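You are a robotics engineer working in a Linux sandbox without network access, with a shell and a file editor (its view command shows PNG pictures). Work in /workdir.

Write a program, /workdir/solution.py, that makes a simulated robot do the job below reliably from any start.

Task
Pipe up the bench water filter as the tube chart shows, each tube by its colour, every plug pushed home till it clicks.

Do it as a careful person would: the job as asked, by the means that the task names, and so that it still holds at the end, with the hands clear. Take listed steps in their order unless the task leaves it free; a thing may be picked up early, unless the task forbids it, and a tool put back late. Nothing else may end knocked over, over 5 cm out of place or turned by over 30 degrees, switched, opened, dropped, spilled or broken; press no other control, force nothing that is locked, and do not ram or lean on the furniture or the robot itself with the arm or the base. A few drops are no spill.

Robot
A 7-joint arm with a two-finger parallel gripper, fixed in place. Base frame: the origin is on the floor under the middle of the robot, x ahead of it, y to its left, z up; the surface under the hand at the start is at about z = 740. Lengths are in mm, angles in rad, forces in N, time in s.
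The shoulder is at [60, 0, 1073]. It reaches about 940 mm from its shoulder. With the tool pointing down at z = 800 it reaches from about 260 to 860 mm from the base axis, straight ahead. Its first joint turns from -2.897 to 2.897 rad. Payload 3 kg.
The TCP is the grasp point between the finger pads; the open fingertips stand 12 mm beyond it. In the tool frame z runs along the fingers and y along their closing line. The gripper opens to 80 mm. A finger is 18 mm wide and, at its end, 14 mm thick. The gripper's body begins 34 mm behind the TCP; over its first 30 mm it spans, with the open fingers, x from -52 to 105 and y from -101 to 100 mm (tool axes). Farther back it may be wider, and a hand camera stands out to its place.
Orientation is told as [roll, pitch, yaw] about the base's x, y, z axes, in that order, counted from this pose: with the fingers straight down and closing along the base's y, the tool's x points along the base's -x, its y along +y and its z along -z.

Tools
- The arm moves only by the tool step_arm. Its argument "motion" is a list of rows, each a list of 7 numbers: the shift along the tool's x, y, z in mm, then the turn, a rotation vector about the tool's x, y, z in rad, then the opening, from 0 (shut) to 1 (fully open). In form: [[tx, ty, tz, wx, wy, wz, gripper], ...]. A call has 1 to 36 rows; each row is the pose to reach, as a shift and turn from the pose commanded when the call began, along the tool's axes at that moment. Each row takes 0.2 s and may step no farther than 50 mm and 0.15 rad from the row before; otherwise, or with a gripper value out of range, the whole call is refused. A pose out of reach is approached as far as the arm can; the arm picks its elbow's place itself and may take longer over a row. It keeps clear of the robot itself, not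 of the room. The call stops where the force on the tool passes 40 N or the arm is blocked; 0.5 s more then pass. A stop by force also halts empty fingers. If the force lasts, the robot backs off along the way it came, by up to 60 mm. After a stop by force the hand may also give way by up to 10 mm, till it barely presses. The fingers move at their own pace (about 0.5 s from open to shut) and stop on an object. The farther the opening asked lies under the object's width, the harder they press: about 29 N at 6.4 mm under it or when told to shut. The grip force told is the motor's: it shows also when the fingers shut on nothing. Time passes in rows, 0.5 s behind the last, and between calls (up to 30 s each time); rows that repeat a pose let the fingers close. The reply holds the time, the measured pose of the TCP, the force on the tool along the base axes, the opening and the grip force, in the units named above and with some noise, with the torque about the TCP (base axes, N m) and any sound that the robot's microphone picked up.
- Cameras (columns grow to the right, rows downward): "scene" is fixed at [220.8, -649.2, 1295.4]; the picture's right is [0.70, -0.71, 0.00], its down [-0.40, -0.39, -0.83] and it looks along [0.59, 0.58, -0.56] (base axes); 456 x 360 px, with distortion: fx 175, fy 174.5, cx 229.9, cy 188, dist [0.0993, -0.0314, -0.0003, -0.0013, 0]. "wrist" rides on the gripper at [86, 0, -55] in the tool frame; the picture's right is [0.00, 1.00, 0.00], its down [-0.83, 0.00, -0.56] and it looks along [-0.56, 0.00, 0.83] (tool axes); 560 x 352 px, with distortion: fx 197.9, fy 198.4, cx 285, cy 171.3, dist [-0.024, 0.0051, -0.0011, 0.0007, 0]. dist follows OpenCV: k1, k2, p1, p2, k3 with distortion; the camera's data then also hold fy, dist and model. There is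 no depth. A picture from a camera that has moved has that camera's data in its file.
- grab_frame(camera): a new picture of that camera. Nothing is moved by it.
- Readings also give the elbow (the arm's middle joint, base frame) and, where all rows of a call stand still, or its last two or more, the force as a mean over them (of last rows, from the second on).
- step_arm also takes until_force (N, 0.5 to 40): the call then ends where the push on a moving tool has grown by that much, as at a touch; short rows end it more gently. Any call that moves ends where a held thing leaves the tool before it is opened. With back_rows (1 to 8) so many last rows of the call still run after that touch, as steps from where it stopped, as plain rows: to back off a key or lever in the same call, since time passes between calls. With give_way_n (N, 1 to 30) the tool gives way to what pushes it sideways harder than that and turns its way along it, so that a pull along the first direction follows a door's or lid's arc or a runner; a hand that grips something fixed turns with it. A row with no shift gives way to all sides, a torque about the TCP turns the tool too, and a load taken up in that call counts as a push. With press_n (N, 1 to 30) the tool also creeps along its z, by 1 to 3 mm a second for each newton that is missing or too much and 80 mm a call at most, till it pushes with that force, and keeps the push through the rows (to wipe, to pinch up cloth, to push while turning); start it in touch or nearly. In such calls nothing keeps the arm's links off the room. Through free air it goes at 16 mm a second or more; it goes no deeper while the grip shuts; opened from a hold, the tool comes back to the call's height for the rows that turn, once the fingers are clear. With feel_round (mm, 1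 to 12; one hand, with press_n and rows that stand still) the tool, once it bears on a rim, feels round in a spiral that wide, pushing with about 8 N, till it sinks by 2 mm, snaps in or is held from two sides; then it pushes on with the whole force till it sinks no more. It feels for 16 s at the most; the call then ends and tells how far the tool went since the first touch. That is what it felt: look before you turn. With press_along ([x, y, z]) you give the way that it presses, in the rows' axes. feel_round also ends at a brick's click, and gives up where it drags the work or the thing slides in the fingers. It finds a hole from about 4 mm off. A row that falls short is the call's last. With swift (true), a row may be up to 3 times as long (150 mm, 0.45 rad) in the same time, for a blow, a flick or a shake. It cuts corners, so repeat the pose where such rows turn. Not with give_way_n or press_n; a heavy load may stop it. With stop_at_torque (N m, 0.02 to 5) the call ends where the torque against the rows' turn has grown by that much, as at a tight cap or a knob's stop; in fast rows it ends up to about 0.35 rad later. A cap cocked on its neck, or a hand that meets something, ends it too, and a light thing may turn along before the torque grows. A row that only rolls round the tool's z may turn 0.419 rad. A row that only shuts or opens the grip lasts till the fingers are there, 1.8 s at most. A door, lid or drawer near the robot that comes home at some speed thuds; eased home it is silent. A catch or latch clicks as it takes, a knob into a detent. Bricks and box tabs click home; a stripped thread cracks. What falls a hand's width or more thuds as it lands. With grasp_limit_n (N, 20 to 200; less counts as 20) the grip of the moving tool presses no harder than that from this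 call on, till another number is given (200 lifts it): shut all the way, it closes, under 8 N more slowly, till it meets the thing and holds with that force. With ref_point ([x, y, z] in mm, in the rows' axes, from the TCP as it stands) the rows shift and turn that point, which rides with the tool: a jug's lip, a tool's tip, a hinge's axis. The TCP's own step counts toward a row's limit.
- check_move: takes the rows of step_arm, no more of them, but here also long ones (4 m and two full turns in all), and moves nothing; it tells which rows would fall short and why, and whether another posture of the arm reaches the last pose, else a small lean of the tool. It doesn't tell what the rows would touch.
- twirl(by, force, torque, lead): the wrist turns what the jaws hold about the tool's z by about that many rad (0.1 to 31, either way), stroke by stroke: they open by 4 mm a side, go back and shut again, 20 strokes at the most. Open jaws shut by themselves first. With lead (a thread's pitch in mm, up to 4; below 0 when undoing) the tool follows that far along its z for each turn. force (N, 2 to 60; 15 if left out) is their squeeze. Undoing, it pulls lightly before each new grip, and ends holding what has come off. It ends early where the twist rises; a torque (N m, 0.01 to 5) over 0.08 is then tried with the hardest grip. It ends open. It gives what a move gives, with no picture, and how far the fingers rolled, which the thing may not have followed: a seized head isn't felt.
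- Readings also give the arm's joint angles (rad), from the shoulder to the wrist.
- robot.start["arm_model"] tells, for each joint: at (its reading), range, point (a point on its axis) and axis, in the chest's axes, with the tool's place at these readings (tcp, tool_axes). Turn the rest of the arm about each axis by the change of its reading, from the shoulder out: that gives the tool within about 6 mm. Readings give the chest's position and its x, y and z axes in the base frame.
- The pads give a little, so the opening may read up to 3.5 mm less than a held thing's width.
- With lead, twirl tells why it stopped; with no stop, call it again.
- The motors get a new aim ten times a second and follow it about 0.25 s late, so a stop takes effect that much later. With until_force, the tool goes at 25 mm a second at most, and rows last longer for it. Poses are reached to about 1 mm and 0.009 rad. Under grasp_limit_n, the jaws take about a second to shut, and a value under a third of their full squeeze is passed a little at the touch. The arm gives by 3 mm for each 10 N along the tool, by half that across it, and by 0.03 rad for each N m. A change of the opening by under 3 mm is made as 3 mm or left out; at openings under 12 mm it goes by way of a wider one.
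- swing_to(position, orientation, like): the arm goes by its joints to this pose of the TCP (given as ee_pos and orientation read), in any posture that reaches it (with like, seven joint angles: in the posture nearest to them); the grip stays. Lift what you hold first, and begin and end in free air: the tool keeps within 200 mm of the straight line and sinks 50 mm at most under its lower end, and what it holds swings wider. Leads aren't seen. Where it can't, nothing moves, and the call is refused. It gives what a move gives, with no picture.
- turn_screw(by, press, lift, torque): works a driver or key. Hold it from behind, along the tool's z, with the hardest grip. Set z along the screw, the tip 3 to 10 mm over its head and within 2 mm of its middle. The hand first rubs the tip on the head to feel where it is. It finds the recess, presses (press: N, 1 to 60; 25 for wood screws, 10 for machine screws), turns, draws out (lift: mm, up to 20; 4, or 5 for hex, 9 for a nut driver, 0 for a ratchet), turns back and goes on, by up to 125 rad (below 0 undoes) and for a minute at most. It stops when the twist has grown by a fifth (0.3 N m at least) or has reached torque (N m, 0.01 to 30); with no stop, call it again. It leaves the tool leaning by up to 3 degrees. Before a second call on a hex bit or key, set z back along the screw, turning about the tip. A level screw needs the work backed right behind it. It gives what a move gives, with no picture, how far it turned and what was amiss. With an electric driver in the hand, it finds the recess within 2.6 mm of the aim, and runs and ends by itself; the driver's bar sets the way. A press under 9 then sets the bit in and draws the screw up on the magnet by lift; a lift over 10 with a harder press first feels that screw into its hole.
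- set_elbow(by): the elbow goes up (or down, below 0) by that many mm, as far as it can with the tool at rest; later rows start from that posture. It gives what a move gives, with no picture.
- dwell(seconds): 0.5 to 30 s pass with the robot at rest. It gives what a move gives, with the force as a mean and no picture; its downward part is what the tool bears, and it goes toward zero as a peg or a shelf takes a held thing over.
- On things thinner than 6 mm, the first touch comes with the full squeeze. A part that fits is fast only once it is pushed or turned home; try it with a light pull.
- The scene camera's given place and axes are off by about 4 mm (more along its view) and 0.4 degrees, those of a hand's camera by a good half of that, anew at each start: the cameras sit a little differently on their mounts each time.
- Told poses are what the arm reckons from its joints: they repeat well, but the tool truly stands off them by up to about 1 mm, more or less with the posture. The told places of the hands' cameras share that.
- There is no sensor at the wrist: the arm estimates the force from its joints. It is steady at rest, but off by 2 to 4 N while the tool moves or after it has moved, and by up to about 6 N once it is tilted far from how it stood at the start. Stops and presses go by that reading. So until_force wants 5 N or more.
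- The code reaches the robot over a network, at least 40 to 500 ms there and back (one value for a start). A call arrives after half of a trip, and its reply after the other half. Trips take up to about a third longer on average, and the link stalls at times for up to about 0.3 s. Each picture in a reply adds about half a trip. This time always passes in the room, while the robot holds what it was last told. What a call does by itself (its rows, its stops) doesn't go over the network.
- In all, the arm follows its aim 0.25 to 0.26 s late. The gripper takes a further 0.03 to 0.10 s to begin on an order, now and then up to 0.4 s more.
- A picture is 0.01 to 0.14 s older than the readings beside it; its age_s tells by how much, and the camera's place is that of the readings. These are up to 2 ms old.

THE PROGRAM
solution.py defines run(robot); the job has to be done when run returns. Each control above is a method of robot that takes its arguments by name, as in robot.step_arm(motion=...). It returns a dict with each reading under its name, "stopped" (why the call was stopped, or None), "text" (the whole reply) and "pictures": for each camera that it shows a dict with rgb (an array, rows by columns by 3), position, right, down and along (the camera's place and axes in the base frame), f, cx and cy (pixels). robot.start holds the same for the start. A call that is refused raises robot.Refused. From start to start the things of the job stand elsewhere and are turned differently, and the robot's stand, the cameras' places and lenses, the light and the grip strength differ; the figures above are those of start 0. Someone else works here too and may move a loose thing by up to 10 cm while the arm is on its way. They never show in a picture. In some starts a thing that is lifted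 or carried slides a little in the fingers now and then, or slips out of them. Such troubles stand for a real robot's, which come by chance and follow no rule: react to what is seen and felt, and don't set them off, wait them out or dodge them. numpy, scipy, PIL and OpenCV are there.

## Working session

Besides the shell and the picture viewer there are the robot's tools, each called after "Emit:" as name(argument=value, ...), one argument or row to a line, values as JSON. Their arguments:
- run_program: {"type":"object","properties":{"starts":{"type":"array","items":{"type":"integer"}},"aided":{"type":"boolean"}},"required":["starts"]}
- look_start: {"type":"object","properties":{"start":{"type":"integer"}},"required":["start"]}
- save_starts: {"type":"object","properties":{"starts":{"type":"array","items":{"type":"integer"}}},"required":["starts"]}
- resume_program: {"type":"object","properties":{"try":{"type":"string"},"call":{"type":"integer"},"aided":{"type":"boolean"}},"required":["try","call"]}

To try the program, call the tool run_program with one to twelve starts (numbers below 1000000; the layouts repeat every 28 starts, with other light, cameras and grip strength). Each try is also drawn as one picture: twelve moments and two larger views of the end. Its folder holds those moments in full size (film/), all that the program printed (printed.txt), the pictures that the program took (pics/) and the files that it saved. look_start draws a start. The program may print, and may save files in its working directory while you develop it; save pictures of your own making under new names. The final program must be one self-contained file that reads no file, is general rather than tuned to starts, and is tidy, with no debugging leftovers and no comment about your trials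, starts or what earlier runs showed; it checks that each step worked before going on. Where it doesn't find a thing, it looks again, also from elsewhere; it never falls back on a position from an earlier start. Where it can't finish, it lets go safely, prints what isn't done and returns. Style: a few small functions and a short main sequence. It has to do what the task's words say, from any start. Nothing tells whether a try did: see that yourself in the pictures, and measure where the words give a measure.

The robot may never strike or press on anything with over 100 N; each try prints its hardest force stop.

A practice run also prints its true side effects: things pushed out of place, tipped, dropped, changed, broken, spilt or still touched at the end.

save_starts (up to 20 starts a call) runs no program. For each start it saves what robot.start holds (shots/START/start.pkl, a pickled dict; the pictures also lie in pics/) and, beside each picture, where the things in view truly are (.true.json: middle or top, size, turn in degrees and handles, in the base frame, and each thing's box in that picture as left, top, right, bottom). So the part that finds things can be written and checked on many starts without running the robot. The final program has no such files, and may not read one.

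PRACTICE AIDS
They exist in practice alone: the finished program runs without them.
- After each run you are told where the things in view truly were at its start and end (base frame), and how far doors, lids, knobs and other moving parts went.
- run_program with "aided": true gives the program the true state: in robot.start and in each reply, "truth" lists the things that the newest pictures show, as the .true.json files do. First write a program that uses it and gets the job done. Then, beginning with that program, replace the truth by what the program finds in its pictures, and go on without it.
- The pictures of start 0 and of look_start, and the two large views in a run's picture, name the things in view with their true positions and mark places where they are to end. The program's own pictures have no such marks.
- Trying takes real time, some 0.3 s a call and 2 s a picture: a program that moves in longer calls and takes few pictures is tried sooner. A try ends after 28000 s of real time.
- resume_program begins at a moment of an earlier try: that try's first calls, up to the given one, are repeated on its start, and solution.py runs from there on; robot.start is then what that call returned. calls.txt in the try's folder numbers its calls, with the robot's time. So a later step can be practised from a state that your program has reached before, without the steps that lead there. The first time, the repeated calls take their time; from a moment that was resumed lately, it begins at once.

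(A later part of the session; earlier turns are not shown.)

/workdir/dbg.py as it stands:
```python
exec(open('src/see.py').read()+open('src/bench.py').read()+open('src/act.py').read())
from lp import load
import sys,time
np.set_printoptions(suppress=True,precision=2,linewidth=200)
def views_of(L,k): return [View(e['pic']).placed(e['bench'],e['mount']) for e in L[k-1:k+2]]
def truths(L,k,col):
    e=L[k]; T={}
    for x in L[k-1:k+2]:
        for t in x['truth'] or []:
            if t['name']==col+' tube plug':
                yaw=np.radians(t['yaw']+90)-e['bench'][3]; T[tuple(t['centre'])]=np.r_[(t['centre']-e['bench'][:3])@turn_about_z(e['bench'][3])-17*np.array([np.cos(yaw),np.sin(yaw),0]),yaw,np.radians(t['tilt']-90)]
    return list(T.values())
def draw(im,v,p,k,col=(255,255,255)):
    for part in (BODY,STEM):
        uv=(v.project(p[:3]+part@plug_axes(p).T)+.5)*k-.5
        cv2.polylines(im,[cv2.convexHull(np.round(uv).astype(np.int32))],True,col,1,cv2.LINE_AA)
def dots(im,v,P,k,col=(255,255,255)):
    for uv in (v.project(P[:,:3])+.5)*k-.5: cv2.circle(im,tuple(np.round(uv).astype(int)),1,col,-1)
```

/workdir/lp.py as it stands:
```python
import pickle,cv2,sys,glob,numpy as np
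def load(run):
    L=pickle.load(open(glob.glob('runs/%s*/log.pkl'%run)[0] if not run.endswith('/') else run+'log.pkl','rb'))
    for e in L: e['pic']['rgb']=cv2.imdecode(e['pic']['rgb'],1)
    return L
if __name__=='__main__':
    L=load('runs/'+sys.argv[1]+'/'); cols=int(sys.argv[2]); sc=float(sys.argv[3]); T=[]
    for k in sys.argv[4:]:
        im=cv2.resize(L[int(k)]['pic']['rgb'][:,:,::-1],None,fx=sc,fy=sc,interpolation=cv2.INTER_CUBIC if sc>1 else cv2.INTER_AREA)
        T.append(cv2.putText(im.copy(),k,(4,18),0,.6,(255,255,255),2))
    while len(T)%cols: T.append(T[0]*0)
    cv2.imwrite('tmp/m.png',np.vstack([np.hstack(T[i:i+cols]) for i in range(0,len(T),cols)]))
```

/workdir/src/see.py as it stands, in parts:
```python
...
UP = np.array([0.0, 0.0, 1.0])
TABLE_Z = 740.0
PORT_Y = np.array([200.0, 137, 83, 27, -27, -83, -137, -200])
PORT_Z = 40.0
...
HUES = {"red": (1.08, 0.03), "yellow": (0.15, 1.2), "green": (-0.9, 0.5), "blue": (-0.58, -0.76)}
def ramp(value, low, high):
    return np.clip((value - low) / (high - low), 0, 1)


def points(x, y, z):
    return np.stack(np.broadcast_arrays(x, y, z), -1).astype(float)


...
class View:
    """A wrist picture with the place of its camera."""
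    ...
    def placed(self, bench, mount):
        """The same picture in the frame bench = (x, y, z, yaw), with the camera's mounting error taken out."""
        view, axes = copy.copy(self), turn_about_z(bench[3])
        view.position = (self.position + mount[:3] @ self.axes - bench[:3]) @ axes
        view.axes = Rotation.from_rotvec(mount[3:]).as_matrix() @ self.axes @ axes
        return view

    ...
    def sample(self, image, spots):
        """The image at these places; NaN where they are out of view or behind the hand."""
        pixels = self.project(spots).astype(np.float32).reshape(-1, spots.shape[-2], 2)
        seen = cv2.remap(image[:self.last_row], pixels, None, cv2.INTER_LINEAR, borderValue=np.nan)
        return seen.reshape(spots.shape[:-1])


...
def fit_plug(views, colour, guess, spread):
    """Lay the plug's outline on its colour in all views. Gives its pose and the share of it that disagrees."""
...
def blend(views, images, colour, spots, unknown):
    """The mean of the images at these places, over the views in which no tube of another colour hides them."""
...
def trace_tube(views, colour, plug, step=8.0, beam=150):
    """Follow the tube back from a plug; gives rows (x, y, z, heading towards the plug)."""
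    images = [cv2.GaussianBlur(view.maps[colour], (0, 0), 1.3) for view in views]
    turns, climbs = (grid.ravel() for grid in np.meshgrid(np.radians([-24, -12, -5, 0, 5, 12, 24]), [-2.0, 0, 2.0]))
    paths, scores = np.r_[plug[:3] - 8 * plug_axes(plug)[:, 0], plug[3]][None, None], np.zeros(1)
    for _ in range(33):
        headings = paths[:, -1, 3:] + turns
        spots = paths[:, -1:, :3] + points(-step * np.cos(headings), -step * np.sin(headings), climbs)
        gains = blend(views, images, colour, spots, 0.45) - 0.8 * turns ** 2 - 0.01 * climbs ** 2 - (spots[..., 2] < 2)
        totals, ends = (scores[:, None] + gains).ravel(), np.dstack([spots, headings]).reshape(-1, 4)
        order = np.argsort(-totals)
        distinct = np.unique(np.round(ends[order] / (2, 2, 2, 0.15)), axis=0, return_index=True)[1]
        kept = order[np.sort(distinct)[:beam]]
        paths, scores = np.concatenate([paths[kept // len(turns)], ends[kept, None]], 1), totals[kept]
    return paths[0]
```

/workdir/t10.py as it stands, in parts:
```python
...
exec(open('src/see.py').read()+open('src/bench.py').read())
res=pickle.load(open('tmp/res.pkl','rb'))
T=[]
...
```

View /workdir/tmp/m.png

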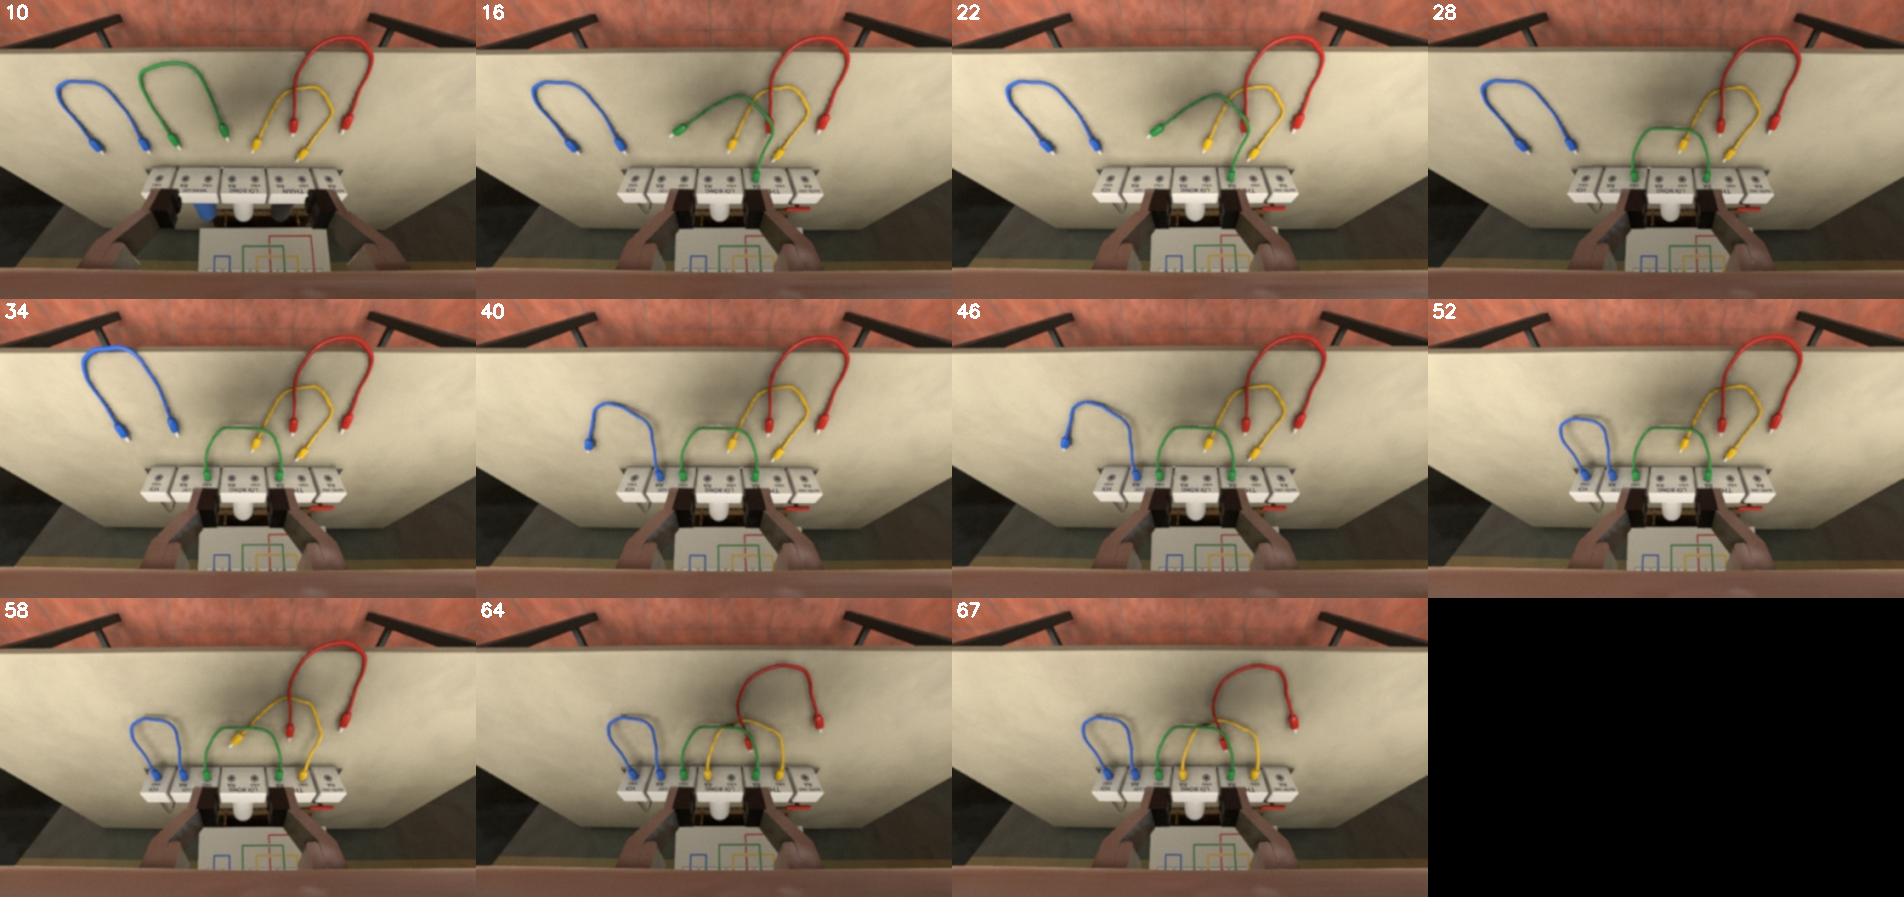

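```bash
cd /workdir && python - <<'E'
import pickle,cv2,numpy as np
exec(open('src/see.py').read())
res=pickle.load(open('tmp/res.pkl','rb')); T=[]
for s,(F,c,f) in sorted(res.items()):
    S=pickle.load(open(f,'rb')); B=np.array([F[0],F[1],F[3],F[2]])
    v=View(S['over']).placed(B,np.zeros(6)); v.last_row=300
    xs,ys=np.arange(130,-370,-2.4),np.arange(480,-480,-2.4)
    P=points(xs[:,None],ys[None,:],5)
    im=np.dstack([np.nan_to_num(v.sample(v.rgb[:,:,k].astype(np.float32),P)) for k in (2,1,0)]).astype(np.uint8)
    T.append(cv2.putText(im.copy(),str(s),(4,18),0,.6,(255,255,255),2))
print(S.keys())
cv2.imwrite('tmp/m.png',np.vstack([np.hstack(T[i:i+4]) for i in range(0,24,4)]))
E
```

```text
dict_keys(['over', 'coarse', 'chart', 'v1', 'v2', 't1', 't2', 'v3', 'n1', 'n2'])
```

View /workdir/tmp/m.png

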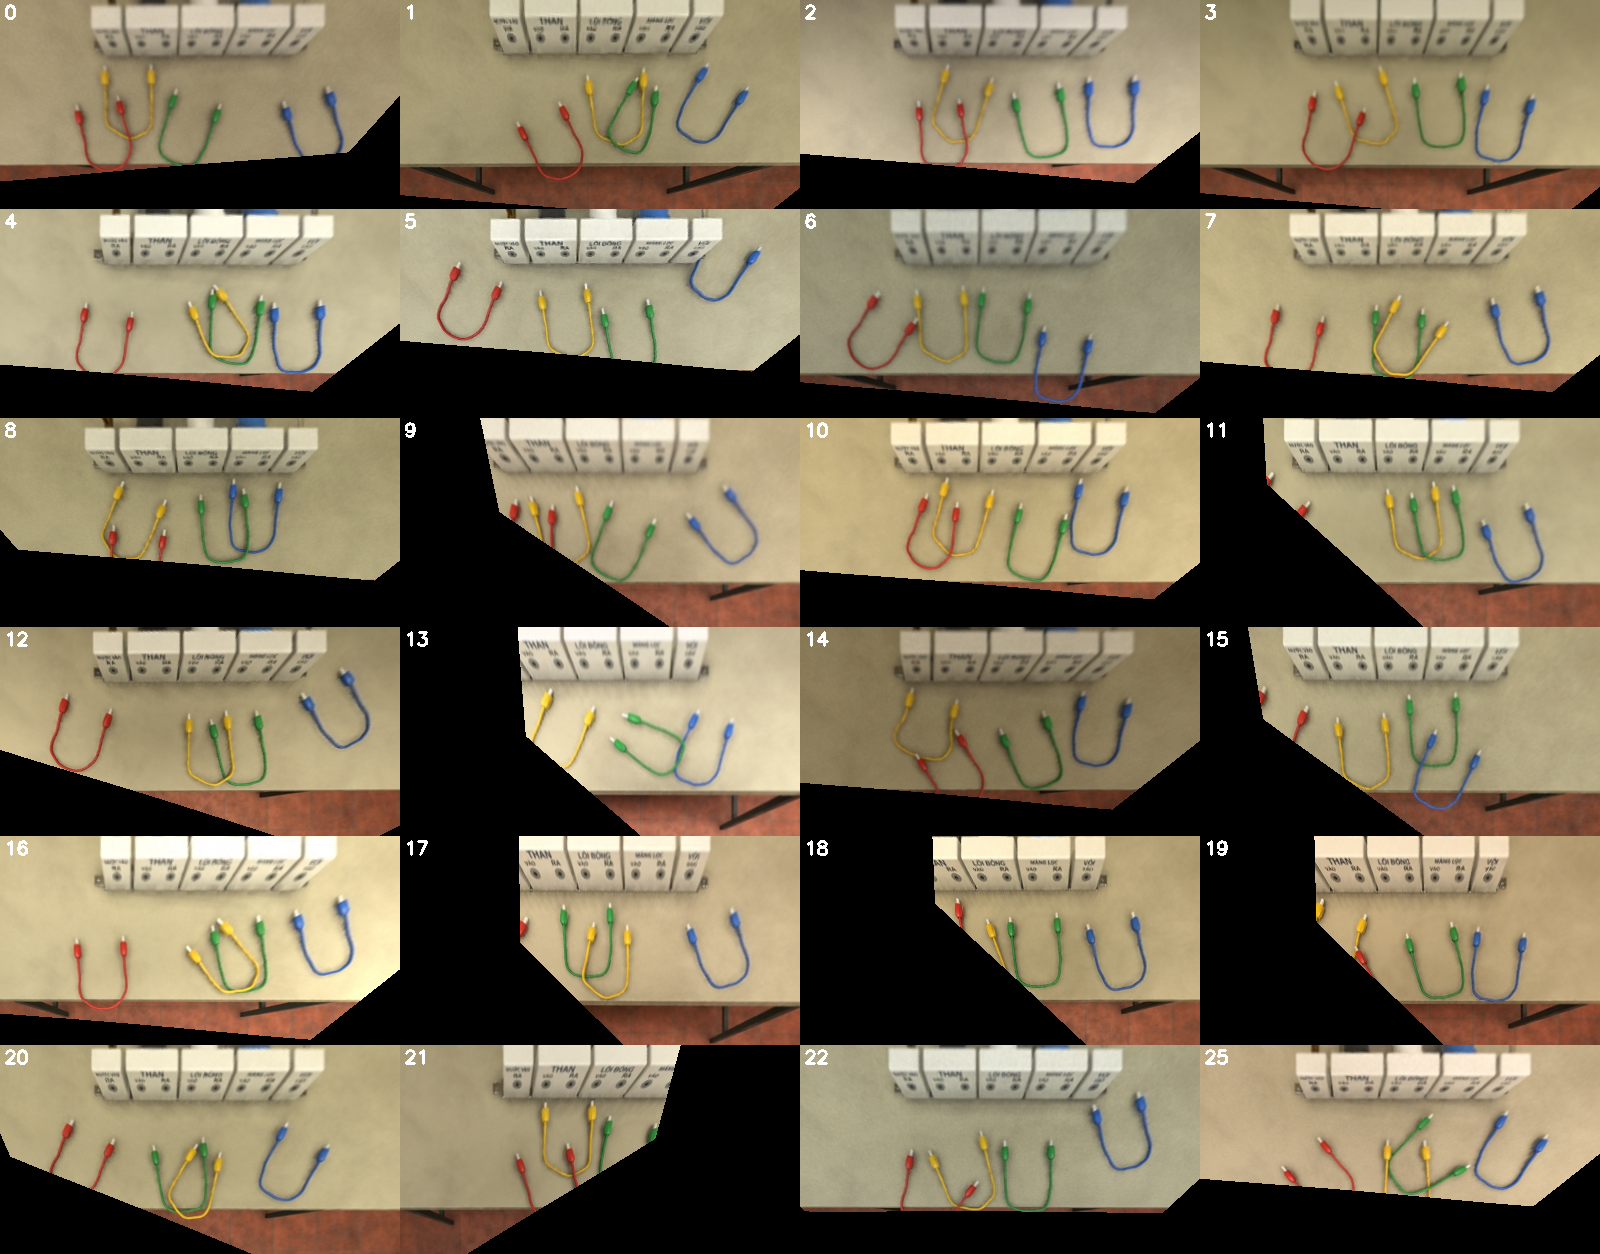

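```bash
cd /workdir && python - <<'E'
import re
s=open('src/see.py').read()
s=s.replace('''    images = [cv2.GaussianBlur(view.maps[colour], (0, 0), 1.3) for view in views]''','''    images = [cv2.GaussianBlur(ramp(view.maps[colour], 0.05, 0.7), (0, 0), 1.3) for view in views]''')
s=s.replace('''spots, 0.45) - 0.8 * turns ** 2 - 0.01 * climbs ** 2 - (spots[..., 2] < 2)''','''spots, 0.25) - 0.8 * turns ** 2 - 0.01 * climbs ** 2
        gains -= (spots[..., 2] < 2) & (spots[..., 0] > TABLE_EDGE_X)''')
s=s.replace("TABLE_Z = 740.0\n","TABLE_Z, TABLE_EDGE_X = 740.0, -260.0\n")
open('src/see.py','w').write(s)
E
cat > t14.py <<'E'
exec(open('dbg.py').read())
T=[]
for run,ks in (('012_start2',(10,58,64)),('012_start0',None)):
  L=load('runs/%s/'%run)
  if ks is None:
      txt=open('runs/%s/log.txt'%run).read().split('\n'); ks=[]; last=[]
      for j,l in enumerate(txt):
        if ' pic ' in l:
            last.append(int(l.split()[-1]))
            if j+1<len(txt) and (txt[j+1].startswith('loose') or txt[j+1]==''): ks.append(last[-2])
      ks=ks[0],ks[-1]
  for k in ks:
    V=views_of(L,k); ims=[cv2.resize(v.rgb[:230,:,::-1],None,fx=1.6,fy=1.6,interpolation=cv2.INTER_CUBIC) for v in V]
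    for port,c in enumerate('rygrygbb'):
        col=[n for n in HUES if n[0]==c][0]
        g=np.array([-23,PORT_Y[port],40,0,0.]); sh=blend(V,[v.maps[col] for v in V],col,points(np.arange(-22,-8,2.),PORT_Y[port],40),0).mean()
        if sh>0.2:
            p,e=fit_plug(V,col,g,np.array([5,1,1,.03,.03])); print(run,k,port,'%.2f'%sh,p,'%.3f'%e)
    for col in HUES:
        for p in truths(L,k,col)[:1]:
            P=trace_tube(V,col,p); print('   ',col,'turn %.1f'%(P[-1,3]-P[0,3]),'minx %.0f'%P[:,0].min(),P[::4,2].round(), 'end',P[-1].round(), 'under %.2f'%max(np.nanmean([v.sample(v.maps[o],np.linspace(P[:-1,:3],P[1:,:3],4)) for v in V],0).max() for o in HUES if o!=col))
            for im,v in zip(ims,V): dots(im,v,P,1.6)
    T.append(np.hstack(ims[:2]))
cv2.imwrite('tmp/m.png',np.vstack(T))
E
python t14.py 2>&1 | grep -v Warn
```

```text
    red turn 3.2 minx -279 [8. 4. 4. 4. 6. 6. 8. 8. 8.] end [-197.   82.    8.    3.] under 0.00
    yellow turn 3.1 minx -210 [8. 4. 2. 2. 2. 2. 2. 2. 2.] end [-149.   45.    2.    3.] under 0.34
    green turn 3.1 minx -246 [8. 4. 2. 2. 2. 2. 2. 2. 2.] end [-161. -162.    2.    3.] under 0.00
    blue turn 3.2 minx -219 [8. 4. 2. 2. 2. 2. 2. 2. 2.] end [-144. -327.    2.    3.] under 0.00
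012_start2 58 1 0.97 [-24.17 137.57  40.41   0.01   0.01] 0.028
012_start2 58 2 0.97 [-23.93  82.9   40.79   0.03   0.  ] 0.031
012_start2 58 5 0.97 [-23.16 -82.75  40.05  -0.01   0.  ] 0.030
012_start2 58 6 0.97 [ -22.58 -136.71   40.29   -0.01    0.01] 0.014
012_start2 58 7 0.96 [ -21.88 -200.45   39.9     0.      0.01] 0.019
    red turn 3.3 minx -273 [ 8.  4.  4.  4.  4.  4.  8. 10. 10.] end [-184.   79.   10.    3.] under 0.00
    yellow turn 2.4 minx -187 [40. 34. 28. 22. 14. 10.  4.  2.  2.] end [-148.   27.    2.    2.] under 0.42
    green turn 2.8 minx -139 [40. 36. 30. 26. 24. 22. 22. 26. 30.] end [-79. -75.  30.   3.] under 0.00
    blue turn 3.3 minx -157 [40. 34. 30. 24. 20. 20. 20. 26. 30.] end [ -75. -207.   30.    3.] under 0.00
012_start2 64 1 0.97 [-24.58 137.03  40.24   0.03   0.01] 0.034
012_start2 64 2 0.97 [-24.33  82.88  40.68   0.03  -0.  ] 0.035
012_start2 64 4 0.97 [-24.08 -26.66  39.92  -0.01  -0.  ] 0.029
012_start2 64 5 0.97 [-23.52 -82.38  39.96  -0.02  -0.  ] 0.031
012_start2 64 6 0.97 [ -22.78 -136.54   40.09   -0.01    0.01] 0.015
012_start2 64 7 0.96 [ -22.21 -200.37   39.56    0.      0.01] 0.021
    red turn 3.0 minx -241 [8. 4. 4. 4. 4. 4. 6. 8. 8.] end [-142.   39.    8.    4.] under 0.00
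    yellow turn 2.8 minx -139 [40. 32. 24. 16.  8.  4.  8. 16. 24.] end [-72. -20.  26.   3.] under 0.51
    green turn 2.8 minx -140 [40. 36. 30. 26. 24. 22. 22. 26. 30.] end [-80. -75.  30.   3.] under 0.00
    blue turn 3.4 minx -157 [40. 34. 30. 24. 20. 20. 20. 24. 30.] end [ -76. -206.   30.    3.] under 0.00
    red turn -3.4 minx -274 [10. 10. 10.  8.  8.  8.  8.  6.  6.] end [-210.  279.    6.   -3.] under 0.00
    yellow turn 3.1 minx -198 [8. 4. 4. 4. 4. 2. 2. 2. 4.] end [-119.  119.    4.    3.] under 0.47
    green turn 3.1 minx -268 [8. 4. 2. 4. 6. 6. 2. 2. 2.] end [-211.  -16.    2.    3.] under 0.02
    blue turn 3.2 minx -264 [8. 4. 4. 4. 4. 4. 2. 2. 2.] end [-170. -332.    2.    4.] under 0.00
012_start0 80 2 0.97 [-25.03  82.89  41.16   0.03   0.01] 0.053
012_start0 80 4 0.97 [-24.55 -26.26  40.16   0.    -0.01] 0.041
012_start0 80 5 0.97 [-23.98 -81.8   39.84  -0.02   0.  ] 0.044
012_start0 80 6 0.97 [ -23.17 -136.18   39.92   -0.01    0.01] 0.022
012_start0 80 7 0.97 [ -22.32 -199.87   39.23   -0.      0.01] 0.029
    red turn 2.5 minx -279 [8. 6. 4. 4. 4. 4. 4. 4. 4.] end [-231.   46.    4.    3.] under 0.00
    yellow turn 2.3 minx -200 [ 8.  8.  6.  2.  6. 10. 18. 24. 30.] end [-75. -30.  32.   3.] under 0.45
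    green turn 2.8 minx -138 [40. 36. 28. 22. 16. 14. 12. 18. 26.] end [-76. -75.  28.   3.] under 0.59
    blue turn 3.4 minx -158 [40. 34. 30. 24. 22. 22. 22. 26. 30.] end [ -78. -205.   30.    3.] under 0.00
```

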